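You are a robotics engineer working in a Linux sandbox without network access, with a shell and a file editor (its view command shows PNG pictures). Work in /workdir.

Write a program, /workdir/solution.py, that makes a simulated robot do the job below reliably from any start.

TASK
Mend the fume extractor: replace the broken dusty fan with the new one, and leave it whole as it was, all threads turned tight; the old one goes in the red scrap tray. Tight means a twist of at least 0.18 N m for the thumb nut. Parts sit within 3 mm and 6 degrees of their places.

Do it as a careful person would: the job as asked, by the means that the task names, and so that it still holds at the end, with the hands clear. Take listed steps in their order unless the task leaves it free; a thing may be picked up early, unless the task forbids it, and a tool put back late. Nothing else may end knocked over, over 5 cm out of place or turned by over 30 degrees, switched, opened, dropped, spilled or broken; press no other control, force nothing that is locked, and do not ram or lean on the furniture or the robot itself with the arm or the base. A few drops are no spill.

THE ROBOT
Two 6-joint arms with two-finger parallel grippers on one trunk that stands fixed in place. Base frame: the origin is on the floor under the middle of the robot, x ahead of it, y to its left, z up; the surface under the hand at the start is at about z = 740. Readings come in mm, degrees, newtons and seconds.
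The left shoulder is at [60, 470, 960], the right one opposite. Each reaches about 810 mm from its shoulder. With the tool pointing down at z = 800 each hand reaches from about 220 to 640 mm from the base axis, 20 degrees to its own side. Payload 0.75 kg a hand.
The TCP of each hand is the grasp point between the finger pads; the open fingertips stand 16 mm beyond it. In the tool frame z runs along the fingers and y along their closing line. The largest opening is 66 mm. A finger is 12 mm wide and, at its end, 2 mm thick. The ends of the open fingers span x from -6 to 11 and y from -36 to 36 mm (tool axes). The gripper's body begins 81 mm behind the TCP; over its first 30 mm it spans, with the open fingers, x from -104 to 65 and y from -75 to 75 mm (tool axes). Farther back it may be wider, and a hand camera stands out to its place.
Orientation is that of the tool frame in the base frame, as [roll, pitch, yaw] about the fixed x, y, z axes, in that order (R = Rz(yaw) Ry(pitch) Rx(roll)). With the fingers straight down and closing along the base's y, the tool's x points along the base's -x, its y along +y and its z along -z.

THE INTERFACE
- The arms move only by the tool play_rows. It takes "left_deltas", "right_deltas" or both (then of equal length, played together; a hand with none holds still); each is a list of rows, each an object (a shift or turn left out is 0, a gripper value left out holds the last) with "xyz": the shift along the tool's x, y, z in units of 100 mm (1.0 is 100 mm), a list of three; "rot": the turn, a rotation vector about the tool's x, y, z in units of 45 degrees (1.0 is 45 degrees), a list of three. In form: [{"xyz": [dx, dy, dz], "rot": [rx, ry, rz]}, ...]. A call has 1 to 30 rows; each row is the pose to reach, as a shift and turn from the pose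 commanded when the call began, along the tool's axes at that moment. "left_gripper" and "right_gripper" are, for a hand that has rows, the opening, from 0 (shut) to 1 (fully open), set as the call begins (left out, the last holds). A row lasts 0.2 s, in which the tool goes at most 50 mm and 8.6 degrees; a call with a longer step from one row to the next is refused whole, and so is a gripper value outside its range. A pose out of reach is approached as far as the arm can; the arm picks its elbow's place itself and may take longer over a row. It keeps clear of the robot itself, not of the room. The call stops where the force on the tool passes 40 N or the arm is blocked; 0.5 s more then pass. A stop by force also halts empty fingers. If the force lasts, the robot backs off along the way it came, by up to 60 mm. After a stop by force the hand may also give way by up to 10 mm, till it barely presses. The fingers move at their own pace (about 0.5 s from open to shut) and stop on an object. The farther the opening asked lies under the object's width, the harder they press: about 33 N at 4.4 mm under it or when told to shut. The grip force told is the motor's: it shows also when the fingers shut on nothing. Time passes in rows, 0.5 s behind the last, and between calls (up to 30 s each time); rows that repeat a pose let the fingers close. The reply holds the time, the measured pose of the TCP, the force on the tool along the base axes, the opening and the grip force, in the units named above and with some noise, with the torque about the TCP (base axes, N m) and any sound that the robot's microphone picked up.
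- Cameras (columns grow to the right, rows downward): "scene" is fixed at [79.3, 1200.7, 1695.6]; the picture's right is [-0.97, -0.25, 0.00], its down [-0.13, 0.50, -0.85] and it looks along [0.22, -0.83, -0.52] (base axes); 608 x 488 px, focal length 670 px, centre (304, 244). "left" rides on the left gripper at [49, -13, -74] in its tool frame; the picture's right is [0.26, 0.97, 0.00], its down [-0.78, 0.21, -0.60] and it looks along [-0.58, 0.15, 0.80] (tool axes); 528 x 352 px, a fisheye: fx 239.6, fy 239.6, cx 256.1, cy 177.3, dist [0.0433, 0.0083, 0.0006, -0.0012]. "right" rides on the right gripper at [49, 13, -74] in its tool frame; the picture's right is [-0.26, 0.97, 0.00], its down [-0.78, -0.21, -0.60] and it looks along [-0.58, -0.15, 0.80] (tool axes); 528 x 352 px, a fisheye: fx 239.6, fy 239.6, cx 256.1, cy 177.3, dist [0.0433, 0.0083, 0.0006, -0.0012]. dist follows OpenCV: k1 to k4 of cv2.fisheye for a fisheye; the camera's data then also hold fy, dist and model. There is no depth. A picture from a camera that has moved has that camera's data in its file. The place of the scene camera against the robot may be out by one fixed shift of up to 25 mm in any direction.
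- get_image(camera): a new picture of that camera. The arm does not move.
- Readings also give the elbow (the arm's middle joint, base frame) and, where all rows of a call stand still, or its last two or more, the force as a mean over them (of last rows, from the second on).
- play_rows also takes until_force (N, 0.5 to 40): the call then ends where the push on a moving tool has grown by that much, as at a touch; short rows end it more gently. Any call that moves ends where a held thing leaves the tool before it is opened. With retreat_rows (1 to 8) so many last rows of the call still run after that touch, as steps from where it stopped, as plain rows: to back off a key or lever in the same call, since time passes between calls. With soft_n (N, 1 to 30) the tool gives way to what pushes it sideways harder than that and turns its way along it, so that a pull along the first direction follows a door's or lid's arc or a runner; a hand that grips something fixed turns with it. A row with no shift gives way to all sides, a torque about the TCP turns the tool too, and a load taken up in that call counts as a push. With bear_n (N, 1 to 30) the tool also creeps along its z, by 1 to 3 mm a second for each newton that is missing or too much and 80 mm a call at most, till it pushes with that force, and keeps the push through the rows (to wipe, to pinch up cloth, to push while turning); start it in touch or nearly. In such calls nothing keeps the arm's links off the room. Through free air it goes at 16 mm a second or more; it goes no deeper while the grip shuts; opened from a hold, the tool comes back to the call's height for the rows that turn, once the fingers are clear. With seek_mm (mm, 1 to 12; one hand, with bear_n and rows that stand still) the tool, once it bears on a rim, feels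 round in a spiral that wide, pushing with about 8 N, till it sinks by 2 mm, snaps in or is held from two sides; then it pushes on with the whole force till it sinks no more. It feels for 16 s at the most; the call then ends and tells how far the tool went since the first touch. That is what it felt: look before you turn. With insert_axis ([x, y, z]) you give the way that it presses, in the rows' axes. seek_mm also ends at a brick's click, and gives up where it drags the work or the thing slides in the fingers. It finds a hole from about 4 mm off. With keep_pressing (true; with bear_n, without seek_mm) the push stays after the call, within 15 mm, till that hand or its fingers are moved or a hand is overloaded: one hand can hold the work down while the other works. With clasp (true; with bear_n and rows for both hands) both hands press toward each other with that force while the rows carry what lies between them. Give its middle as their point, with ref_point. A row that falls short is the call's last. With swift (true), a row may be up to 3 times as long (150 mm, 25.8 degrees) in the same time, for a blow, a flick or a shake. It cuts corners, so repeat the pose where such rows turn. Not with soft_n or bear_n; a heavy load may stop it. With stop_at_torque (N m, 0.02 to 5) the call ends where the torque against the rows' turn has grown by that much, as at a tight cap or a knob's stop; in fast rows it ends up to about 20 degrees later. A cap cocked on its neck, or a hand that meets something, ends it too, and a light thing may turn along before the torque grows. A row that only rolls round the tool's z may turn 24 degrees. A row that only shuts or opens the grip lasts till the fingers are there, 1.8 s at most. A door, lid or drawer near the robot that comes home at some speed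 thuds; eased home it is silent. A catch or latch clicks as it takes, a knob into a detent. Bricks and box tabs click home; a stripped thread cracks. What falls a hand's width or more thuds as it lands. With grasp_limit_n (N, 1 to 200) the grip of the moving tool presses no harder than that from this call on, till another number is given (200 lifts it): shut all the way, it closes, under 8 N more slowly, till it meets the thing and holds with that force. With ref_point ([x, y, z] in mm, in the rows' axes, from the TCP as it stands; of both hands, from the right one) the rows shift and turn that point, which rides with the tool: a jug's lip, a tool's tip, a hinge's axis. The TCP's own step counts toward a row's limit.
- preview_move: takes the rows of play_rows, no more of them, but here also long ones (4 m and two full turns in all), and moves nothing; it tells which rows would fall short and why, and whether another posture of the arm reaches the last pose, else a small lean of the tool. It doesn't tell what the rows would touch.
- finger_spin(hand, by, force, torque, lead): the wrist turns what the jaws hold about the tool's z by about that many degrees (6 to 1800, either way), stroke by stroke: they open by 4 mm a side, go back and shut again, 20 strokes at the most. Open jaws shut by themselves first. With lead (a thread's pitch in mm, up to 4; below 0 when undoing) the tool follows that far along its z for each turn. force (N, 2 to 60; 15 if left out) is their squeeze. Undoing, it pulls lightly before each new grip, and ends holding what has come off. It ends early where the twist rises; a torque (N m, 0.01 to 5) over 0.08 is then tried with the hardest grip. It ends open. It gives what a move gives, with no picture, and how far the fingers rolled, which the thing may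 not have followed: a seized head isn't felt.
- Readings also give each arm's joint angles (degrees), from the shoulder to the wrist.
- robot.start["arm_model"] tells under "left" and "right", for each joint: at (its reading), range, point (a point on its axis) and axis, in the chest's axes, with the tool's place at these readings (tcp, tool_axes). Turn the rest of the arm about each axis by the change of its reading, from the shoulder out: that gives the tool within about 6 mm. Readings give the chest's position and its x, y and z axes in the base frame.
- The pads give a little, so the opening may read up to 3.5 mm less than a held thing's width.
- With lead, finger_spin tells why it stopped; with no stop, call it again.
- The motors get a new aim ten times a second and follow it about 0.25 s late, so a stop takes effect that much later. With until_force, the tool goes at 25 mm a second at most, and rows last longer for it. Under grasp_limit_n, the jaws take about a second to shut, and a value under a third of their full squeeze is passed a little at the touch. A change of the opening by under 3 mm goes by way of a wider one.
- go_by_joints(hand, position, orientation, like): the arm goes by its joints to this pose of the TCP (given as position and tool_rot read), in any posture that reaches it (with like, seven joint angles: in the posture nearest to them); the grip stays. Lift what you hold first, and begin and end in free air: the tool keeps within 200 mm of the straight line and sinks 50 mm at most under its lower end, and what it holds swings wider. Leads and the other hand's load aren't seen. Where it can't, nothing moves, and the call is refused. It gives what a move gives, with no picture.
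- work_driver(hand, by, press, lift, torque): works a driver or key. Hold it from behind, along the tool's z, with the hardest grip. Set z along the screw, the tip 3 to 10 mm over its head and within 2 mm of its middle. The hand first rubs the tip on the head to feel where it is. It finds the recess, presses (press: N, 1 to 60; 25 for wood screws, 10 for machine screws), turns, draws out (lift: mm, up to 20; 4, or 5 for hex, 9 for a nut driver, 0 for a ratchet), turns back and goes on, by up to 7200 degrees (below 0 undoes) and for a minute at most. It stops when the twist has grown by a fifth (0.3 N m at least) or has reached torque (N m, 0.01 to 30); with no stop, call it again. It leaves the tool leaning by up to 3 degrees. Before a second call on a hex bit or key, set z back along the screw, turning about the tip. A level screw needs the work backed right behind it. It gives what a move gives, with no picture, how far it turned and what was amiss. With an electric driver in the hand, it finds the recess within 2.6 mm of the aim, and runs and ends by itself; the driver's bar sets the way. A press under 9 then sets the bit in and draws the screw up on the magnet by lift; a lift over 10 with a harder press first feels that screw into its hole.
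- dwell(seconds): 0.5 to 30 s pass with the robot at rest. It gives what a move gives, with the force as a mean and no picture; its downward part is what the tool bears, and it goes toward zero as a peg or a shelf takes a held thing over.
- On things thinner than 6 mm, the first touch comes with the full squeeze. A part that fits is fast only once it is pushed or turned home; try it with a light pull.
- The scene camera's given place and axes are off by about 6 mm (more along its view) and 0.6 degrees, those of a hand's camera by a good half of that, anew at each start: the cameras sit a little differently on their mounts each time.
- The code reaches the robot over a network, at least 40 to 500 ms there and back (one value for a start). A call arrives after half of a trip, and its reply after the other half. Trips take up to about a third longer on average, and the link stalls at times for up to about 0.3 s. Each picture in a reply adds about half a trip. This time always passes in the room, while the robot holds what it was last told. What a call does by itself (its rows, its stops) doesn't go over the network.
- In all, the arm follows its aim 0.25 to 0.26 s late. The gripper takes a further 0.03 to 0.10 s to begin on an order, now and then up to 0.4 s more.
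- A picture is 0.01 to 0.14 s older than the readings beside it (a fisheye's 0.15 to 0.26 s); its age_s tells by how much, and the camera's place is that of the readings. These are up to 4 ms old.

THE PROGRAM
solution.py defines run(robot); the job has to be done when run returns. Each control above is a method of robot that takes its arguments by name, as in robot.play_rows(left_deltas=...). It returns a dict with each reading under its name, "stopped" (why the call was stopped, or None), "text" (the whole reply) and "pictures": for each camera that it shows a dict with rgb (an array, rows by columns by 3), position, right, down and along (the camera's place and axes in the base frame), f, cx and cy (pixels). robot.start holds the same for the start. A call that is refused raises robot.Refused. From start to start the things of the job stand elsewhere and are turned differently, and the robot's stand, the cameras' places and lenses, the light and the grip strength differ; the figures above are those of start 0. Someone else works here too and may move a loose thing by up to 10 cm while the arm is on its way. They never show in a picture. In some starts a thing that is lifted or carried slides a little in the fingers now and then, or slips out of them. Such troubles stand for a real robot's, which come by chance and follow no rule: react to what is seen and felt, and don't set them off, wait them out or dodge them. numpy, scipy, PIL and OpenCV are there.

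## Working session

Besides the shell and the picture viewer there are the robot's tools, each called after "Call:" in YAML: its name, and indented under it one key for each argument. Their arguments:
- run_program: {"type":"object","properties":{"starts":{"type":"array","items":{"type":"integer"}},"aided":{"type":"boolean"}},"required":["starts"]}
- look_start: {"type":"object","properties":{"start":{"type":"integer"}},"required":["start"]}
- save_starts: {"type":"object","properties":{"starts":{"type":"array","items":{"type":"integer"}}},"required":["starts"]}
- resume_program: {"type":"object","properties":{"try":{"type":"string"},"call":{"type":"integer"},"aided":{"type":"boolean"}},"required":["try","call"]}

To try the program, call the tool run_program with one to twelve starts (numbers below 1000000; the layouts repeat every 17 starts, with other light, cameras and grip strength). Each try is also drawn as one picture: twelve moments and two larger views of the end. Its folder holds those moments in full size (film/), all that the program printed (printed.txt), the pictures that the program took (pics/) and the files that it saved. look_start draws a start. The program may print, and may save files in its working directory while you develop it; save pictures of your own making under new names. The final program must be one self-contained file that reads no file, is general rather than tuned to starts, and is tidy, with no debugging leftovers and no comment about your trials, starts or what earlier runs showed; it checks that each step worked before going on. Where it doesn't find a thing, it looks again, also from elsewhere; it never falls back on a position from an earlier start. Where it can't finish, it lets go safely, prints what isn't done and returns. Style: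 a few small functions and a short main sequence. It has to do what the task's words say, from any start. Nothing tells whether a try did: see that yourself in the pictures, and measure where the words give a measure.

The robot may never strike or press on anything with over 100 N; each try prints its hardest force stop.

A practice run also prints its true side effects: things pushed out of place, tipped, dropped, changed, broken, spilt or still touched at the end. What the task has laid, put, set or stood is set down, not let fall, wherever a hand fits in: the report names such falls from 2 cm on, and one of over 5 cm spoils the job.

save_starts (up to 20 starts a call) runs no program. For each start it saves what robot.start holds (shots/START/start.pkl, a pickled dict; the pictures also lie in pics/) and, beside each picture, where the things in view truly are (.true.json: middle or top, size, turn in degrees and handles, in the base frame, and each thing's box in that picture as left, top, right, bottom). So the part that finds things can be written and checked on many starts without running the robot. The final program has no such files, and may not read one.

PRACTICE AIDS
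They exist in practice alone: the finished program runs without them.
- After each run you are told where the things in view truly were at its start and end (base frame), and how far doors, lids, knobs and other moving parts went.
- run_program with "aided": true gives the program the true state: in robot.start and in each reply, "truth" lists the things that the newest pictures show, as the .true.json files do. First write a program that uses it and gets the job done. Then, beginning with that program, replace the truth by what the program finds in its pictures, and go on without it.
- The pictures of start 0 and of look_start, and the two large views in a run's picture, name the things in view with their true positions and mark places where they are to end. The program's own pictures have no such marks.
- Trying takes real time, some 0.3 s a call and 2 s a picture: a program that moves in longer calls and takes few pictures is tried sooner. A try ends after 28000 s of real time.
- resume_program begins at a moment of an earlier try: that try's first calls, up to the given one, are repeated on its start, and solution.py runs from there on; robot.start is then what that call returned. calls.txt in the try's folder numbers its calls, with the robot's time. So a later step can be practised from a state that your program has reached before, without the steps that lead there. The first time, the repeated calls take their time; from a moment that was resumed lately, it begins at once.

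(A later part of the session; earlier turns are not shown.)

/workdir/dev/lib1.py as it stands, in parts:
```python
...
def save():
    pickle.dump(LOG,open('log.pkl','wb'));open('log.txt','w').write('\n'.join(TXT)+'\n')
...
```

View /tmp/a.png

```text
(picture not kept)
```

```bash
cd /workdir; cat src/a_geo.py src/b_parts.py
```

```text
"""Replaces the fan of a fume extractor, guided by the hand cameras."""
from contextlib import suppress
from dataclasses import dataclass, replace
from itertools import product

import cv2
import numpy as np
from numpy.linalg import inv, norm
from scipy.linalg import null_space
from scipy.ndimage import map_coordinates, median_filter
from scipy.optimize import least_squares
from scipy.spatial import ConvexHull
from scipy.spatial.transform import Rotation

TABLE = 740.0
DOWN = np.diag([-1.0, 1, -1, 1])


class Trouble(Exception):
    """A step did not work."""


# Poses are 4 x 4 matrices, in mm; angles are in degrees.

def frame(R, p):
    T = np.eye(4)
    T[:3, :3], T[:3, 3] = R, p
    return T


def turn(radians):
    return cv2.Rodrigues(np.asarray(radians, float))[0]


def rotvec(R):
    return Rotation.from_matrix(R).as_rotvec()


def flat(x=0.0, y=0.0, z=0.0, yaw=0.0):
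    return frame(turn([0, 0, np.radians(yaw)]), [x, y, z])


def pitch(angle):
    return frame(turn([0, np.radians(angle), 0]), 0)


def carry(T, points):
    return np.asarray(points, float) @ T[:3, :3].T + T[:3, 3]


def up(T, height):
    return flat(z=height) @ T


def yaw_of(T):
    return np.degrees(np.arctan2(T[1, 0] - T[0, 1], T[0, 0] + T[1, 1]))


def tilt_of(T):
    return np.degrees(np.arccos(min(1, abs(T[2, 2]))))


def angle_of(T):
    return np.degrees(norm(rotvec(T[:3, :3])))


def level(T):
    return flat(*T[:3, 3], yaw_of(T))


def wrap(angle, period=360):
    return (angle + period / 2) % period - period / 2


def apart(A, B):
    return norm(A[:2, 3] - B[:2, 3])


# An edge model has one row a point: place, outward normal, tangent, sign of the step in tone going
# outward (0: either), and whether it shows only toward the camera (1), only away (-1) or always (0).

def line(a, b, out, sign, n, side=0):
    a, b = np.array(a, float), np.array(b, float)
    rest = np.r_[out, (b - a) / norm(b - a), sign, side]
    return np.c_[a + np.outer((np.arange(n) + .5) / n, b - a), np.tile(rest, (n, 1))]


def box(w, h, sign, x=0, y=0, z=0, side=0, step=4):
    rows = []
    for s in (1, -1):
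        u, v = x + s * w / 2, y + s * h / 2
        rows.append(line((x - w / 2, v, z), (x + w / 2, v, z), (0, s, 0), sign, max(1, w // step), side))
        rows.append(line((u, y - h / 2, z), (u, y + h / 2, z), (s, 0, 0), sign, max(1, h // step), side))
    return np.vstack(rows)


def ring(r, sign, n, x=0, y=0, z=0, side=0):
    a = np.arange(n) * 2 * np.pi / n
    c, s, o = np.cos(a), np.sin(a), np.zeros(n)
    return np.c_[x + r * c, y + r * s, z + o, c, s, o, -s, c, o, o + sign, o + side]


def cylinder(r, *heights):
    return np.vstack([ring(r, 0, int(4 * r), z=z)[:, :3] for z in heights])


def outline(bodies, eye):
    """The edge model of the outline of two convex bodies, as seen from the eye."""
    def seen(points):
        return points @ across / (1 - points @ eye / (eye @ eye))[:, None]

    across, rows = null_space([eye]), []
    hulls = [ConvexHull(seen(body)) for body in bodies]
    for body, hull, other in zip(bodies, hulls, hulls[::-1]):
        own = np.vstack([line(a, b, across @ out, -1, 1 + int(norm(b - a) / 2))
                         for (a, b), out in zip(body[hull.simplices], hull.equations[:, :2])])
        rows.append(own[(seen(own[:, :3]) @ other.equations[:, :2].T + other.equations[:, 2]).max(1) > .5])
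    return np.vstack(rows)


@dataclass(eq=False)
class Shape:
    """A kind of part. Its frame lies in the middle of its broad upper face."""
    edges: np.ndarray
    size: tuple = (0, 0)            # of that face
    depth: float = 0.0              # from that face down to the underside
    period: int = 0                 # the turn after which it looks the same (0: round)
    handle: float = 0.0             # width of what the fingers take it by
    hold: float = 0.0               # height of the TCP over the face when it is held
    entry: float = 0.0              # height over its seat at which it enters the extractor
    grip_step: int = 15             # the turn between two ways to take it
    seat_step: int = 360            # the turn between two ways to put it in
    tone: tuple = (.33, .33, .33)   # weights of red, green and blue that bring its edges out
    colour: tuple = (1, 1, 1)       # weights whose sum is above 0 near its middle
    shiny: bool = False             # whether only the ratio of its colours can be trusted
    quality: float = .45            # the share of its edges that must be seen for it to count as found
    spread: tuple = (15, 15, 10, 5, 5, 5)   # how far a first guess at its pose may be corrected
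    bodies: tuple = ()              # of a nut: the points of its disc and of its boss
    holes: tuple = ()               # of a nut: edge models that show by their brightness alone
    tilt: float = 0.0               # of a nut: how far its top is tipped over toward x

    @property
    def radius(self):
        return norm(self.size) / 2 if self.period else self.size[0] / 2

    def edges_from(self, eye):
        if self.bodies:
            return outline(self.bodies, eye)
        return self.edges[((eye - self.edges[:, :3]) * self.edges[:, 3:6]).sum(1) * self.edges[:, 10] >= 0]

    def grey(self, rgb):
        return (70 * np.log(rgb + 8) if self.shiny else rgb) @ np.float32(self.tone)


SLOTS = [box(4, 32, 1, x, y) for x in range(-45, 46, 9) for y in (-32, 32)]
CORNER_HOLES = [ring(2.2, 1, 6, x, y) for x in (-35, 35) for y in (-35, 35)]
GRILLE = Shape(np.vstack([box(142, 122, 0), *SLOTS]), (142, 122), 4, 180, handle=23, hold=20, entry=21)
FILTER = Shape(np.vstack([box(104, 104, -1, side=-1), box(91, 37, 1, y=27), box(91, 37, 1, y=-27)]),
               (104, 104), 10.5, 180, handle=12, hold=18, entry=24.5, grip_step=180, quality=.62)
FILTER_ON_EDGE = Shape(box(104, 10, -1, step=3), (104, 10), 104, 180, quality=.62)
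FAN = Shape(np.vstack([box(80, 80, 0, step=3), ring(37.5, 1, 48), *CORNER_HOLES, ring(16.5, -1, 32, z=12),
                       ring(13, 1, 32, z=12)]), (80, 80), 25, 90, handle=33, hold=18, entry=28, seat_step=90)
NEW_FAN = replace(FAN, colour=(-.68, 1, -.68))
NUT = Shape(ring(12.45, -1, 48), (26, 26), 15, 0, handle=24.5, hold=6, entry=10.5, seat_step=30, tone=(0, 1, -1),
            colour=(.5, .5, -1.7), shiny=True, spread=(15, 15, 1, 1, 1, 5),
            bodies=(cylinder(12.47, 0, -9.3), cylinder(6.3, -9.3, -15)))
HELD_NUT = replace(NUT, holes=(ring(2.8, 1, 20),))
TRAY = Shape(np.vstack([box(150, 130, -1, side=-1), box(150, 130, -1, z=-30, side=1)]),
             (150, 130), 30, 180, tone=(1, -1, 0), colour=(1, -1.6, 0), spread=(15, 15, .02, .02, .02, 5))
# The extractor's frame is that of the grille in its place, also while it is open.
SHUT_HOUSING = replace(GRILLE, depth=81.5)
OPEN_HOUSING = replace(SHUT_HOUSING, tone=(-1, 0, 1), colour=(-1.35, 0, 1),
                       edges=np.vstack([box(142, 122, -1, z=-4.8), box(106, 106, 1, z=-4.8)]))
FILTER_SEAT, FAN_SEAT, STUDS = flat(z=-18.8), flat(z=-43), [flat(x, 0, 15.2) for x in (62, -62)]
STUD_HEIGHT, THREAD_TURNS, THREAD_PITCH = 17, 6, 1.0


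def tipped(angle):
    """A nut's turn about the middle of its disc."""
    return flat(z=-4.65) @ pitch(angle) @ flat(z=4.65)


def lying_nut(tilt):
    bodies = tuple(carry(tipped(tilt), body) for body in NUT.bodies)
    depth = -np.vstack(bodies)[:, 2].min()
    return replace(NUT, bodies=bodies, tilt=tilt, depth=depth, hold=max(NUT.hold, 20.5 - depth), grip_step=180,
                   spread=(15, 15, .02, 1, 1, 5))


# A nut can rest upright, on the edges of its boss and its disc, on its rim, or upside down.
NUT_RESTS = [NUT, lying_nut(43), lying_nut(90), replace(lying_nut(180), grip_step=15)]


def fingers(opening):
    rows = []
    for s in (1, -1):
        def at(x, y, z):
            return x, s * (opening / 2 + y), z
        rows += [line(at(-3.5, .58, 10), at(-20.1, 5.22, -35), (0, -s, 0), 1, 20),
                 line(at(-2.4, .1, 15.9), at(3.6, -.1, 16.1), (0, -s, 0), 1, 6),
                 line(at(9, 3.61, 13), at(13.25, 12.63, -8), (1, 0, 0), 1, 16)]
    return Shape(np.vstack(rows))


FINGER_HULLS = ([(-3.5, 0, 16), (4, 0, 16), (9, 3, 16), (15, 17, -18), (-20, 5, -35), (-36, 8, -76), (0, 25, -76)],
                [(15, 14, -16), (16, 31, -20), (20, 42, -38), (0, 80, -76), (-36, 20, -76)])
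# Points on the underside of the gripper's body, on its camera, the wrist and the fingers' backs, in the tool's frame.
HAND = np.array([(x, y, -81) for x in np.linspace(-104, 65, 5) for y in (-38, 0, 38)]
                + [(x, y, -81) for x in (-36, 23) for y in (-75, 75)]
                + [(x, y, -58) for x in (45, 85) for y in (-30, 30)] + list(cylinder(55, -230)[::20])
                + [(x, y * (26 + .45 * h), 16 - h) for x in (-10, 10) for y in (-1, 1) for h in (0, 30, 60)])
```

```bash
cd /workdir; cat src/d_arm.py; cat src/z_dev.py; cat dev/mk.sh dev/final.sh
```

```text
class Arm:
    """One arm with its gripper and camera. Its poses are true ones: the readings plus the joints' offsets."""
    JOINTS = [0, 1, 3, 4, 5, 6]
    # How far each joint's command must lie from its goal, when it comes from above and from below.
    PLAY = [[-.15, -2.3, -.7, -.1, -.25, -.15], [.15, -.2, .1, .1, .25, .15]]

    def __init__(self, robot, hand):
        self.robot, self.hand = robot, hand
        model, chest = robot.start["arm_model"][hand], np.array(robot.start["chest position"])
        zero, points, axes = (np.array(model[k])[self.JOINTS] for k in ("at", "point", "axis"))
        # The left arm's joints are counted in the same sense as those of the right one.
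        self.signs = np.array([-1, 1, 1, -1, 1, -1]) if hand == "left" else np.ones(6)
        self.zero, self.points = zero * self.signs, points + chest
        self.axes = axes * (self.signs / norm(axes, axis=1))[:, None]
        self.tool = frame(Rotation.from_matrix(np.transpose(model["tool_axes"])).as_matrix(), model["tcp"] + chest)
        self.shoulder, self.wall = flat(*self.points[1]), -np.inf
        self.offsets, self.play, self.load = np.zeros(6), np.array(self.PLAY), None
        self.read(robot.start)
        self.command = self.q + self.play.mean(0)
        self.camera, self.camera_quality = self.find_camera(robot.start["pictures"][hand])

    def read(self, reply):
        R = Rotation.from_euler("xyz", reply[self.hand + "_tool_rot"], degrees=True).as_matrix()
        angles = np.array(reply[self.hand + "_joint angles"])[self.JOINTS] * self.signs
        self.q = self.solve(frame(R, reply[self.hand + "_position"]), angles)
        self.opening, self.stopped = reply[self.hand + "_gripper_width"], reply.get("stopped")
        if "out of reach" in reply.get("text", ""):
            self.stopped = "the pose is out of reach"
        self.twist, self.push = -R[:, 2] @ reply[self.hand + "_wrist_torque"], reply[self.hand + "_force"][2]
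        self.reply = reply  # DEV

    def find_camera(self, picture):
        """The camera's true pose on the tool, from the outline of the fingers, and how well that outline fits."""
        axes = Rotation.from_matrix(np.transpose([picture[k] for k in ("right", "down", "along")])).as_matrix()
        view = View(picture, inv(self.chain(self.q)[0]) @ frame(axes, picture["position"]))
        shift, quality = view.silhouette(fingers(self.opening))
        note("mount", self.hand, shift[:3, 3], quality)  # DEV
        return inv(shift) @ view.pose, quality

    def chain(self, q):
        """The tool's pose at these joint angles, and its change with each of them."""
        T, axes, points = np.eye(4), [], []
        for point, axis, angle in zip(self.points, self.axes, np.radians(q - self.zero)):
            axes.append(T[:3, :3] @ axis)
            points.append(carry(T, point))
            R = turn(axis * angle)
            T = T @ frame(R, point - R @ point)
        T = T @ self.tool
        return T, np.radians(np.c_[np.cross(axes, T[:3, 3] - np.array(points)), axes].T)

    def solve(self, T, q):
        for _ in range(40):
            F, J = self.chain(q)
            step = np.linalg.solve(J, np.r_[T[:3, 3] - F[:3, 3], rotvec(T[:3, :3] @ F[:3, :3].T)])
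            q = q + step * min(1, 15 / (abs(step).max() + 1e-9))
            if abs(step).max() < 1e-3:
                break
        return q

    @property
    def pose(self):
        return self.chain(self.q + self.offsets)[0]

    def bearing(self, T):
        x, y = T[:2, 3] - self.shoulder[:2, 3]
        return np.degrees(np.arctan2(y, x))

    def roll_for(self, T):
        return wrap(self.bearing(T @ flat(z=-200)) - yaw_of(T @ DOWN))

    def joints(self, T, near=None):
        if near is None:
            near = np.array([self.bearing(T @ flat(z=-200)), 25, 80, 0, 70, self.roll_for(T)])
        return self.solve(T, near + self.offsets) - self.offsets

    def reaches(self, T, stretch=597):
        wrist = T @ flat(z=-200)
        return (190 < norm(wrist[:3, 3] - self.shoulder[:3, 3]) < stretch and apart(wrist, self.shoulder) > 130
                and abs(self.bearing(wrist)) < 100 and abs(self.roll_for(T)) < 162
                and carry(T, HAND)[:, 1].min() > self.wall + 10)

    def jump(self, T):
        """Goes through free air by the joints."""
        command = self.joints(T) + self.play.mean(0)
        F = self.chain(command)[0]
        self.read(self.robot.go_by_joints(
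            hand=self.hand, position=F[:3, 3].tolist(), like=np.insert(command * self.signs, 2, 0).tolist(),
            orientation=Rotation.from_matrix(F[:3, :3]).as_euler("xyz", degrees=True).tolist()))
        self.command = command

    def reset(self):
        """Forgets what was learnt of the joints' play, which a blocked move spoils."""
        self.play = np.array(self.PLAY)
        self.jump(self.pose)

    def play_rows(self, rows, command, opening=None, **options):
        """Plays rows that end at this joint command. Raises Trouble if the load is lost."""
        if opening is not None:
            options[self.hand + "_gripper"] = min(1, opening / 66)
        self.read(self.robot.play_rows(**{self.hand + "_deltas": rows}, **options))
        self.command = command
        if reason := self.stopped:
            self.jump(self.pose)    # A stop shifts the robot's own command; this makes it known again.
            self.stopped = reason
        if self.load and self.opening < self.load.shape.handle - 6:
            thing, self.load = self.load, None
            thing.pose, thing.lost = self.pose @ inv(thing.grasp), True
            raise Trouble(f"the {thing.name} slipped out of the fingers")

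    def rows(self, commands, **options):
        """Plays a list of joint commands, till its end or a stop."""
        path = []
        for a, b in zip([self.command, *commands], commands):
            S = inv(self.chain(a)[0]) @ self.chain(b)[0]
            path += list(np.linspace(a, b, int(max(norm(S[:3, 3]) / 45, angle_of(S) / 8)) + 2)[1:])
        for i in range(0, len(path), 26):
            back, part = inv(self.chain(self.command)[0]), path[i:i + 26]
            steps = [back @ self.chain(q)[0] for q in part]
            self.play_rows([{"xyz": (S[:3, 3] / 100).tolist(), "rot": (rotvec(S[:3, :3]) * 4 / np.pi).tolist()}
                            for S in steps], part[-1], **options)
            if self.stopped:
                break

    def follow(self, poses, learn=False, **options):
        """Goes through the poses, with each joint's play taken up on the side that it moves to."""
        start, lead, commands, way, travel = self.q, self.command - self.q, [], np.zeros(6), np.zeros(6)
        q = start
        for T, near in poses:
            change = self.joints(T, q if near is None else near) - q
            sign = np.sign(change) * (abs(change) > .02)
            travel = np.where(sign * way < 0, 0, travel) + abs(change)
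            way, q = np.where(sign != 0, sign, way), q + change
            lead = np.where(sign > 0, self.play[1], np.where(sign < 0, self.play[0], lead))
            commands.append(q + lead)
        self.rows(commands + commands[-1:], **options)
        if learn and not self.stopped:
            side, j = (way > 0).astype(int), np.arange(6)
            error = self.command - self.q - self.play[side, j]
            telling = (way != 0) & ((abs(self.q - start) > .15) | (travel > 1) | (error * way > 0))
            LAGS.append((self.hand, self.q, way, abs(self.q - start), self.command - self.q, self.load and self.load.name))  # DEV
            self.play[side, j] += .6 * np.clip(error, -1, 1) * telling

    def move(self, T, step=25, learn=True, **options):
        """Goes along a straight line."""
        A, q0, q1 = self.pose, self.q, self.joints(T)
        swing = abs(q1[5] - q0[5] - q1[0] + q0[0]) + np.degrees(np.arccos(min(1, A[:3, 2] @ T[:3, 2])))
        count = int(max(norm(T[:3, 3] - A[:3, 3]) / step, swing / 6)) + 1
        poses = []
        for t in np.arange(1, count + 1) / count:
            q = q0 + t * (q1 - q0)
            poses.append((frame(self.chain(q + self.offsets)[0][:3, :3], A[:3, 3] + t * (T[:3, 3] - A[:3, 3])), q))
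        self.follow(poses, learn, **options)

    def miss(self, T):
        """How far the tool is off the pose, in mm or degrees, with height counting half."""
        return max(apart(self.pose, T), abs(self.pose - T)[2, 3] / 2, angle_of(self.pose @ inv(T)))

    def go(self, T, within=1.0, step=25):
        """Moves, and corrects till the tool rests at the pose."""
        for _ in range(6):
            if self.miss(T) < within:
                break
            self.move(T, step)
            if self.stopped or self.push > 20:
                raise Trouble(f"the {self.hand} hand was stopped: {self.stopped or 'something is under it'}")
        if _ > 3: note("  go", _, within, self.pose[:3, 3] - T[:3, 3], self.miss(T))  # DEV

    def spin(self, angle, rate=23, **options):
        """Rolls the wrist: clockwise, as seen from above."""
        count = int(abs(angle) / rate) + 1
        rows = [{"rot": [0, 0, angle * (i + 1) / count / 45]} for i in range(count)]
        self.play_rows(rows, self.command + [0, 0, 0, 0, 0, angle], **options)

    def grip(self, opening):
        self.load = None
        self.rows([self.command] * 4, opening=opening)

    def sink(self):
        """Lets the arm's weight down, so that it follows what it holds rather than lifts it."""
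        self.rows([np.r_[self.command[0], self.q[1:3] + self.play[1, 1:3], self.command[3:]]])

    def look(self):
        self.read(self.robot.dwell(seconds=.5))
        picture = self.robot.get_image(camera=self.hand)["pictures"][self.hand]
        if self.camera_quality < .8 and not self.offsets.any():
            self.camera, self.camera_quality = self.find_camera(picture)
        view = View(picture, self.pose @ self.camera)
        view.hide_fingers(self.pose, self.opening)
        keep(self, view)  # DEV
        return view


import pickle, os, json, traceback, time
np.set_printoptions(precision=2,suppress=True,linewidth=200)
LAGS=[];TXT=[];PICS=[];CALLS=[];COUNT=[0]
def ps(T): return f'{T[:3,3]} yaw {yaw_of(T):.1f} tilt {tilt_of(T):.1f}'
def note(*a): TXT.append(f'[{COUNT[0]}] '+' '.join(ps(x) if isinstance(x,np.ndarray) and x.shape==(4,4) else f'{x:.2f}' if isinstance(x,float) else str(x) for x in a))
def keep(arm,view): PICS.append(dict(call=COUNT[0],pic=dict(view.picture,T=view.pose),pose=arm.pose,q=arm.q,width=arm.opening,hand=arm.hand))
def tell(arm,tag):
    r,h=arm.reply,arm.hand
    note(tag,'t',r['time_s'],arm.pose[:3,3],'F',r.get(h+'_mean force',r[h+'_force']),'M',r[h+'_wrist_torque'],'w',arm.opening,'lag',arm.command-arm.q)
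def truths(*names):
    for t in CALLS[-1][1].get('truth',[]):
        if any(n in t['name'] for n in names): note('   T',t['name'],t.get('centre'),t['yaw'],t.get('tilt'),t.get('foot_top_z'))
class Tap:
    def __init__(s,robot):
        s.robot,s.Refused,s.start,s.replay=robot,robot.Refused,robot.start,[]
        if RESUME:
            if RESUME[0]: s.start,calls=pickle.load(open(f'/workdir/runs/{RESUME[0]}/calls.pkl','rb'));s.replay=calls[:RESUME[1]]
            else: COUNT[0]=RESUME[1]
    def __getattr__(s,name):
        def call(**kw):
            if s.replay:
                n,r=s.replay.pop(0);assert n==name,(n,name,COUNT)
            else: r=getattr(s.robot,name)(**kw)
            CALLS.append((name,r));COUNT[0]+=1
            extra=[l for l in r['text'].split('\n') if l and not l.startswith(('left_','right_','chest','time_s','taken','stops so far','right joints','left joints'))]
            if extra: note('  >>',name,extra)
            return r
        return call
_run=globals().get('run')
def run(robot):
    tap=Tap(robot)
    try: (globals().get('trial') or _run)(tap)
    finally:
        note('cpu',time.process_time())
        open('log.txt','w').write('\n'.join(TXT)+'\n');pickle.dump((tap.start,CALLS),open('calls.pkl','wb'));pickle.dump(PICS,open('log.pkl','wb'));pickle.dump(LAGS,open('lags.pkl','wb'))
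#!/bin/bash
# mk.sh trialfile|- [try call]
cd /workdir/src; R=None; [ -n "$3" ] && R="('$2',$3)"
(cat [a-y]_*.py; echo "RESUME=$R"; cat z_dev.py; [ "$1" != - ] && cat ../dev/$1) > ../solution.py; python3 -m py_compile ../solution.py
#!/bin/bash
cd /workdir/src; cat [a-y]_*.py | grep -v '# DEV$' > ${1:-../solution.py}; python3 -m py_compile ${1:-../solution.py}
```

```bash
cd /workdir; cat src/c_vision.py
```

```text
GRID = np.moveaxis(np.mgrid[140:700:4, -900:300:4], 0, -1).astype(float)     # places on the table


def distances(T):
    return norm(GRID - T[:2, 3], axis=2)


def peak(values):
    return GRID[np.unravel_index(values.argmax(), values.shape)]


class View:
    """A picture of a hand camera, with the camera's pose and what hides the room in it."""

    def __init__(self, picture, pose):
        self.picture, self.pose = picture, pose
        self.rgb = cv2.GaussianBlur(picture["rgb"].astype(np.float32), (0, 0), .7)
        v, u = np.indices(self.rgb.shape[:2])
        self.clear = (np.hypot(u - picture["cx"], v - picture["cy"]) < 1.1 * picture["f"]).astype(np.uint8)
        self.clear[:3] = self.clear[-3:] = self.clear[:, :3] = self.clear[:, -3:] = 0

    def pixels(self, points):
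        p, (x, y, z) = self.picture, np.moveaxis(carry(inv(self.pose), points), -1, 0)
        r = np.hypot(x, y) + 1e-9
        t = np.arctan2(r, z)
        s = t * np.polyval([*p["dist"][::-1], 1], np.minimum(t * t, 2)) / r
        return np.stack([p["cx"] + p["f"] * s * x, p["cy"] + p["fy"] * s * y], -1)

    def hide(self, corners):
        """Leaves out the part of the picture that the convex body with these corners covers."""
        corners, t = np.array(corners), np.linspace(0, 1, 6)[:, None, None, None]
        uv = self.pixels((t * corners + (1 - t) * corners[:, None]).reshape(-1, 3))
        hull = cv2.convexHull(np.round(uv).astype(np.int32))
        cv2.fillConvexPoly(self.clear, hull, 0)
        cv2.polylines(self.clear, [hull], True, 0, 5)

    def hide_fingers(self, tool, opening):
        """Leaves out the fingers, and uses their grey to take the light's colour out of the picture."""
        before = self.clear.copy()
        for hull in FINGER_HULLS:
            for side in (1, -1):
                self.hide(carry(tool, (hull + np.array([0, opening / 2, 0])) * [1, side, 1]))
        tint = np.median(self.rgb[before > self.clear], axis=0)
        self.rgb *= tint[1] / tint

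    def from_above(self, xy, z):
        """The colours at these places of a level plane, and where they are in view."""
        uv = self.pixels(np.dstack([xy, np.full(xy.shape[:2], z)])).astype(np.float32)
        return cv2.remap(self.rgb, uv, None, cv2.INTER_LINEAR), cv2.remap(self.clear, uv, None, cv2.INTER_NEAREST) > 0

    def edges(self, image, T, model, reach):
        """The strongest edge across each point of the model: pixel, normal, whether found, whether in view."""
        points, out = carry(T, model[:, :3]), model[:, 3:6] @ T[:3, :3].T
        uv = self.pixels(points)
        normal = (self.pixels(points + .1 * model[:, 6:9] @ T[:3, :3].T) - uv) @ [[0, -1], [1, 0]]
        normal *= (np.sign(((self.pixels(points + .1 * out) - uv) * normal).sum(1)) / norm(normal, axis=1))[:, None]
        steps = np.arange(-reach - 1, reach + 1.01, .5)
        along = uv[:, None] + steps[:, None] * normal[:, None]
        profile = map_coordinates(image, [along[..., 1], along[..., 0]], order=1, mode="nearest")
        slope = profile[:, 2:] - profile[:, :-2]
        slope = np.where(model[:, 9:10] == 0, abs(slope), slope * model[:, 9:10])
        crests = slope[:, 1:-1] * (slope[:, 1:-1] >= np.maximum(slope[:, :-2], slope[:, 2:]))
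        k = np.argmax(crests * np.exp(-.35 * (steps[2:-2] / reach) ** 2), 1) + 1
        a, b, c = (slope[np.arange(len(k)), k + i] for i in (-1, 0, 1))
        offset = steps[k + 1] + .5 * np.clip(.5 * (a - c) / np.minimum(a - 2 * b + c, -1e-6), -1, 1)
        shown = map_coordinates(self.clear, uv.T[::-1], order=0) > 0
        return uv + offset[:, None] * normal, normal, shown & (b > 2.5) & (b >= a) & (b >= c), shown

    def fit(self, shape, guess, spread, reaches=(6, 4, 3, 2), pivot=np.eye(4)):
        """The pose near the guess that lays the shape on the picture's edges, and the share of its points that
        then lie on one. The spread is in mm and degrees, along and about the axes of the pivot in the shape."""
        model, v = shape.edges_from(carry(inv(guess), self.pose[:3, 3])), np.zeros(7)
        parts = [(shape.grey(self.rgb), model)] + [(70 * np.log(self.rgb[..., 0] + 8), hole) for hole in shape.holes]
        model = np.vstack([model, *shape.holes])
        glare = np.maximum(model[:, 9], 0) if shape.shiny else model[:, 9]      # Bright parts look a little larger.
        prior = np.r_[.5 / np.array(spread[:3]), .5 / np.radians(spread[3:]), 1] ** 2

        def pose(v):
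            return guess @ pivot @ frame(turn(v[3:6]), v[:3]) @ inv(pivot)

        def misses(v):
            gap = self.pixels(carry(pose(v), model[found, :3])) - uv[found]
            return (gap * normal[found]).sum(1) + v[6] * glare[found]

        for reach in reaches:
            edges = [self.edges(image, pose(v), part, reach) for image, part in parts]
            uv, normal, found, shown = map(np.concatenate, zip(*edges))
            if found.sum() < 12:
                return guess, 0.0
            for _ in range(3):
                r = misses(v)
                J = np.array([(misses(v + d) - r) / 1e-4 for d in 1e-4 * np.eye(7)]).T
                w = 1 / (1 + (r / (.2 * reach)) ** 2)
                v = v - np.linalg.solve(J.T @ (J * w[:, None]) + np.diag(prior), J.T @ (w * r) + prior * v)
        return pose(v), (abs(misses(v)) < (1 if shape.shiny else .7)).sum() / max(shown.sum(), .35 * len(model))

    def candidates(self, shape, near, radius, swing, count):
        """Level poses, within radius and swing of near, at which the picture looks most like the shape."""
        model = shape.edges[shape.edges[:, 2] == shape.edges[0, 2]]
        cell = max(1.0, norm(self.pose[:3, 3] - near[:3, 3]) / 240)
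        half, span = int(shape.radius / cell) + 2, int(radius / cell)
        grid = np.moveaxis(np.mgrid[-span - half:span + half + 1, -span - half:span + half + 1], 0, -1) * cell
        rgb, clear = self.from_above(grid + near[:2, 3], near[2, 3] + model[0, 2])
        gx, gy = np.gradient(shape.grey(rgb))
        strength = np.hypot(gx, gy) + 3
        gx, gy = gx / strength * clear, gy / strength * clear
        field = cv2.GaussianBlur(np.dstack([gx, gy, gx * gx - gy * gy, 2 * gx * gy]).astype(np.float32), (0, 0), .8)
        best, yaws, swing = -1.0, 0.0, min(swing, shape.period / 2)
        for yaw in yaw_of(near) + np.arange(-swing, swing + 1, 3):
            at = np.round(carry(flat(yaw=yaw), model[:, :3])[:, :2] / cell).astype(int) + half
            (nx, ny, _), sign = carry(flat(yaw=yaw), model[:, 3:6]).T, model[:, 9]
            kernel = np.zeros((2 * half + 1, 2 * half + 1, 4), np.float32)
            either = np.c_[nx * nx - ny * ny, 2 * nx * ny] * (sign == 0)[:, None]
            np.add.at(kernel, tuple(at.T), np.c_[sign * nx, sign * ny, either])
            score = cv2.matchTemplate(field, kernel, cv2.TM_CCORR)
            best, yaws = np.maximum(best, score), np.where(score > best, yaw, yaws)
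        coloured = np.uint8((rgb @ np.float32(shape.colour) > 5) & clear)
        best *= cv2.dilate(coloured, np.ones((half + 2, half + 2)))[half:-half, half:-half]
        poses = []
        while len(poses) < count and best.max() > 0:
            i, j = np.unravel_index(best.argmax(), best.shape)
            poses.append(flat(*near[:3, 3] + np.array([i - span, j - span, 0]) * cell, yaws[i, j]))
            cv2.circle(best, (int(j), int(i)), int(5 / cell) + 1, -1, -1)
        return poses

    def matches(self, shape, near, radius, swing, spread):
        """Poses of the shape around near, each with its quality."""
        guesses = [level(near), *self.candidates(shape, near, radius, swing, 6)]
        if tilt_of(near) > 4 and not shape.bodies:
            guesses.append(near)
        return [self.fit(shape, T, spread, (4, 3, 2, 2)) for T in guesses]

    def silhouette(self, shape):
        """The shift at which a dark shape stands out best from what is behind it, and the quality of the fit."""
        shifts, shade = np.array(list(product(np.arange(-18, 19, 1.5), repeat=3))), np.log(self.rgb.mean(2) + 8)
        points, out = shifts[:, None] + shape.edges[:, :3], 1.2 * shape.edges[:, 3:6]
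        outer, inner = (map_coordinates(shade, self.pixels(side).T[::-1], order=1)
                        for side in (points + out, points - out))
        return self.fit(shape, flat(*shifts[np.clip(outer - inner, 0, .7).sum(0).argmax()]), (4, 4, 4, .1, .1, .1))

    def brass(self, z):
        """How much yellower than their surroundings the places of GRID look at this height."""
        rgb, clear = self.from_above(GRID, z)
        tone = cv2.blur(70 * np.log((rgb[..., :2].min(2) + 8) / (rgb[..., 2] + 8)), (3, 3))
        return (tone - median_filter(tone, 13)) * clear * (rgb @ np.float32(NUT.colour) > 0)

    def likeness(self, shape, T):
        """How well a nut's outline and dark hole fit the picture, at the pose shifted by -10 to 10 mm each way."""
        def shadow(*bodies):
            image = np.zeros((204, 204), np.float32)
            for body in bodies:
                rays = carry(axis, body) - eye
                places = eye + rays * (z - eye[2]) / rays[:, 2:] - T[:3, 3]
                cv2.fillConvexPoly(image, cv2.convexHull(np.int32(102 + 4 * places[:, 1::-1])), 1)
            return cv2.GaussianBlur(cv2.resize(image, (51, 51), interpolation=cv2.INTER_AREA), (0, 0), 1.3)

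        eye, axis, z = self.pose[:3, 3], T @ tipped(shape.tilt), T[2, 3] - 4.65
        rgb, _ = self.from_above(T[:2, 3] + np.moveaxis(np.mgrid[-35:36, -35:36], 0, -1), z)
        score = cv2.matchTemplate(shape.grey(rgb), shadow(*NUT.bodies), cv2.TM_CCOEFF_NORMED)
        facing = axis[:3, 2] @ (eye - T[:3, 3]) / norm(eye - T[:3, 3])
        if abs(facing) > .25:
            dark = cv2.morphologyEx(np.log(rgb[..., 1] + 8), cv2.MORPH_BLACKHAT, np.ones((11, 11)))
            hole = shadow(cylinder(2.5, 0 if facing > 0 else -NUT.depth))
            score += .07 * cv2.matchTemplate(dark, hole / hole.sum(), cv2.TM_CCORR)
        return cv2.dilate(score, np.ones((3, 3)))

    def unevenness(self, T):
        """How much the tone varies round the hole of a nut that lies flat. Upside down, its boss shows there."""
        around = np.moveaxis(np.mgrid[-20:21, -20:21], 0, -1)
        shade = np.log(self.from_above(T[:2, 3] + around, T[2, 3])[0][..., 0] + 8)
        dark = cv2.blur(cv2.morphologyEx(shade, cv2.MORPH_BLACKHAT, np.ones((9, 9))), (3, 3))
        dark *= norm(around, axis=2) < 10
        from_hole = norm(around - around.reshape(-1, 2)[dark.argmax()], axis=2)
        return shade[(from_hole > 5) & (from_hole < 10)].std()

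    def table_end(self):
        """The y up to which the table's wood is seen on the right. The wall stands there."""
        rgb, clear = self.from_above(GRID, TABLE)
        wood = clear & (rgb[..., 0] > 1.25 * rgb[..., 2])
        return min(GRID[0, wood.sum(0) > 25, 1], default=self.pose[1, 3] - 100)

    def clutter(self, z):
        """Which places of the table are well in view, and which of those are not bare."""
        rgb, clear = self.from_above(GRID, z)
        clear &= distances(flat(80) @ self.pose) < 290
        shade = np.log(rgb + 10)
        contrast = cv2.morphologyEx(shade, cv2.MORPH_GRADIENT, np.ones((3, 3)))
        even = clear & (contrast[..., 1] < .18) & (contrast.max(2) < .5)
        bare = even & (abs(shade[..., 1] - np.median(shade[even, 1])) < .55)
        rough = cv2.morphologyEx(np.uint8(clear & ~bare), cv2.MORPH_OPEN, np.ones((2, 2)))
        _, patches, stats, _ = cv2.connectedComponentsWithStats(rough)
        return clear, (rough > 0) & (stats[patches, cv2.CC_STAT_AREA] > 12)


def room_map(views, z):
    """For each place of GRID: how far around it the table is seen to be bare."""
    seen, cluttered = np.any([view.clutter(z) for view in views], axis=0)
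    room = 4 * cv2.distanceTransform(np.pad(np.uint8(seen & ~cluttered), 1), cv2.DIST_L2, 5)[1:-1, 1:-1]
    _, patches = cv2.connectedComponents(np.uint8(room > 16))
    below = np.array([distances(view.pose) < 90 for view in views]).any(0)
    return room * np.isin(patches, patches[below & (patches > 0)])
```

```bash
cd /workdir; for d in runs/*; do if grep -q slipped $d/printed.txt 2>/dev/null; then echo "$(basename $d): $(grep slipped $d/printed.txt | sed 's/Setback: the //; s/ slipped out of the fingers.//' | tr '\n' ',') => $(tail -1 $d/printed.txt | cut -c1-70)"; fi; done; ls runs | awk -F_ '{print $1}' | uniq -c | awk '$1>3' | tr '\n' ' '; ls dev; sed -n 455,470p runs/052_start220/calls.txt | head -30
```

```text
044_start187: thumb nut, => The extractor is mended.
046_start107: thumb nut, => Could not fit a thumb nut: the thumb nut is out of reach. Not done: fi
046_start108: thumb nut, => The extractor is mended.
046_start111: grille,new fan, => The extractor is mended.
046_start176: filter,grille, => The extractor is mended.
046_start187: new fan,new fan, => Could not fit the new fan: the new fan was not found. Not done: fit th
047_start187: new fan, => The extractor is mended.
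048_start107: thumb nut, => Could not fit a thumb nut: the thumb nut is out of reach. Not done: fi
049_start107: thumb nut, => Could not leave the extractor in its place: the extractor does not sli
050_start107: thumb nut, => The extractor is mended.
051_start208: new fan, => The extractor is mended.
051_start211: thumb nut, => The extractor is mended.
051_start212: thumb nut, => The extractor is mended.
051_start213: grille, => The extractor is mended.
052_start220: new fan, => Could not fit the new fan: the new fan was not found. Not done: fit th
052_start233: thumb nut, => The extractor is mended.
      9 013       8 014       6 019       4 020      12 021       5 022       4 024       4 025       9 026      12 027       8 028       4 031      12 032       5 033      12 034      12 038      12 042      12 043      12 044      12 046      12 051      10 052 calls.py
clear.py
dd.pkl
final.sh
fing.pkl
fits.pkl
geo.py
h1.py
h2.py
h3.py
h4.py
h5.py
h6.py
l1.py
lay.py
lib0.py
lib1.py
m1.py
m10.py
m11.py
m12.py
m13.py
m14.py
m15.py
m16.py
m2.py
m3.py
m4.py
m5.py
m6.py
m7.py
m8.py
m9.py
main1.py
main2.py
main3.py
mk.sh
mkstate.py
mount.py
moved.py
n1.py
n2.py
n3.py
n4.py
n5.py
n6.py
n7.py
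off.pkl
off2.pkl
p1.py
pics.py
r1.py
slips.py
slips2.py
state0.pkl
sum.sh
t1.py
t2.py
t20.py
t21.py
t22.py
t23.py
t24.py
t3.py
t4.py
t5.py
v1.py
v2.py
v3.py
v4.py
v5.py
v6.py
w1.py
w2.py
455 712.0 s get_image
456 716.2 s play_rows
457 717.3 s dwell
458 717.3 s get_image
459 723.1 s play_rows
460 724.1 s dwell
461 724.2 s get_image
462 728.4 s play_rows
463 729.5 s dwell
464 729.5 s get_image
465 735.9 s play_rows
466 736.9 s dwell
467 737.0 s get_image
468 744.2 s play_rows
469 745.2 s dwell
470 745.5 s get_image
```

```bash
cd /workdir; python3 - <<'E'
import glob,os,re
from PIL import Image, ImageDraw
import numpy as np
fs=sorted(glob.glob('/workdir/runs/052_start220/pics/*.png'),key=lambda f:int(os.path.basename(f).split('_')[0]))
fs=[f for f in fs if 476<=int(os.path.basename(f).split('_')[0])<=499]
W=Image.new('RGB',(528*3,352*((len(fs)+2)//3)))
for i,f in enumerate(fs):
    im=Image.open(f).convert('RGB'); ImageDraw.Draw(im).text((4,4),os.path.basename(f),fill='yellow'); W.paste(im,(528*(i%3),352*(i//3)))
W.save('/tmp/a.png')
E
cat dev/v1.py | head -40; cat /tmp/sub.py; cat dev/sum.sh
```

```text
import pickle,time
for f in('a_geo','b_parts','c_vision'): exec(open(f'/workdir/src/{f}.py').read())
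np.set_printoptions(precision=2,suppress=True,linewidth=200)
def view(l):
    v=View(l['pic'],l['pic']['T'])
    v.hide_fingers(l['pose'],l['width'])
    return v
def draw(v,*fits,sc=1):
    im=v.picture['rgb'].copy();im[v.clear==0]=im[v.clear==0]*.6+np.array([60,0,60])
    im=cv2.resize(im,None,fx=sc,fy=sc,interpolation=cv2.INTER_CUBIC)
    for sh,T in fits:
        uv,n,f,s=v.edges(sh.grey(v.rgb),T,sh.edges,2);p=v.pixels(carry(T,sh.edges[:,:3]))
        for a,b,ff,ss in zip(p,uv,f,s):
            if ss: cv2.circle(im,tuple(np.round((a+.5)*sc-.5).astype(int).tolist()),1 if sc>1 else 0,(0,255,0) if ff and norm(a-b)<.9 else (255,0,0),-1)
    return im
def sheet(ims,n,out='/tmp/a.png'):
    ims=ims+[ims[0]*0]*(-len(ims)%n);cv2.imwrite(out,np.vstack([np.hstack(ims[i:i+n]) for i in range(0,len(ims),n)])[...,::-1])
def ps(T): return f'{T[:3,3]} yaw {yaw_of(T):.1f} tilt {tilt_of(T):.1f}'
def sub(p,*pairs):
    p='/workdir/'+p;s=open(p).read()
    for a,b in pairs:
        assert a in s,(p,a)
        s=s.replace(a,b)
    open(p,'w').write(s)
def between(p,a,b,new):
    p='/workdir/'+p;s=open(p).read();i=s.index(a);j=s.index(b,i) if b else len(s)
    open(p,'w').write(s[:i]+new+s[j:])
#!/bin/bash
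# troubles, stuck lowerings and plans of a run
for d in /workdir/runs/$1*; do echo "== $(basename $d) $(cat $d/printed.txt | head -c 100)"; awk '/STEP/{s=$0} /TROUBLE|relay|stopped in row/ && !/torque grew/ {print substr($0,1,130)} /plan/ && !/ 597 0 / {print substr($0,1,60)} /lowered/{split($0,a,"[][]"); split(a[4],b," "); if (b[3]>5) n++} /  go 5/{g++} END{print "   stuck",n+0,"unsettled",g+0}' $d/log.txt | head -${2:-14}; done
```

View /tmp/a.png

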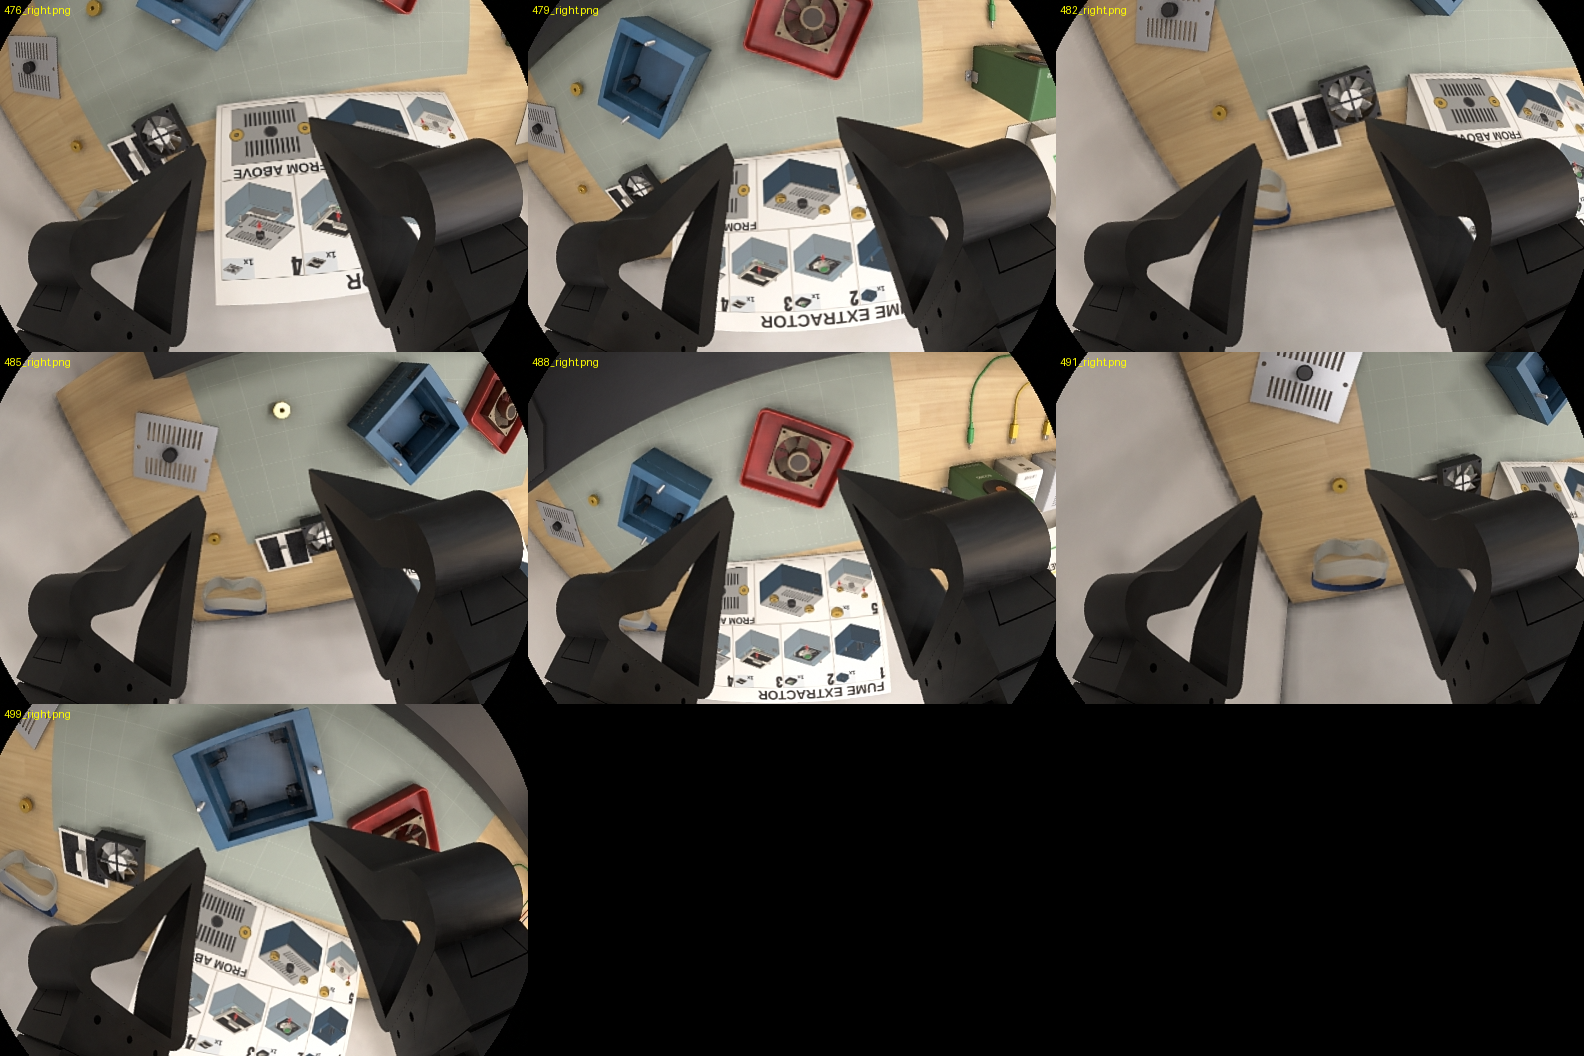

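Call:
save_starts:
  starts: [220,187]

```text
shots/220: start.pkl, pics/000_scene.true.json, pics/000_right.true.json, pics/000_left.true.json
shots/187: start.pkl, pics/000_scene.true.json, pics/000_right.true.json, pics/000_left.true.json
```

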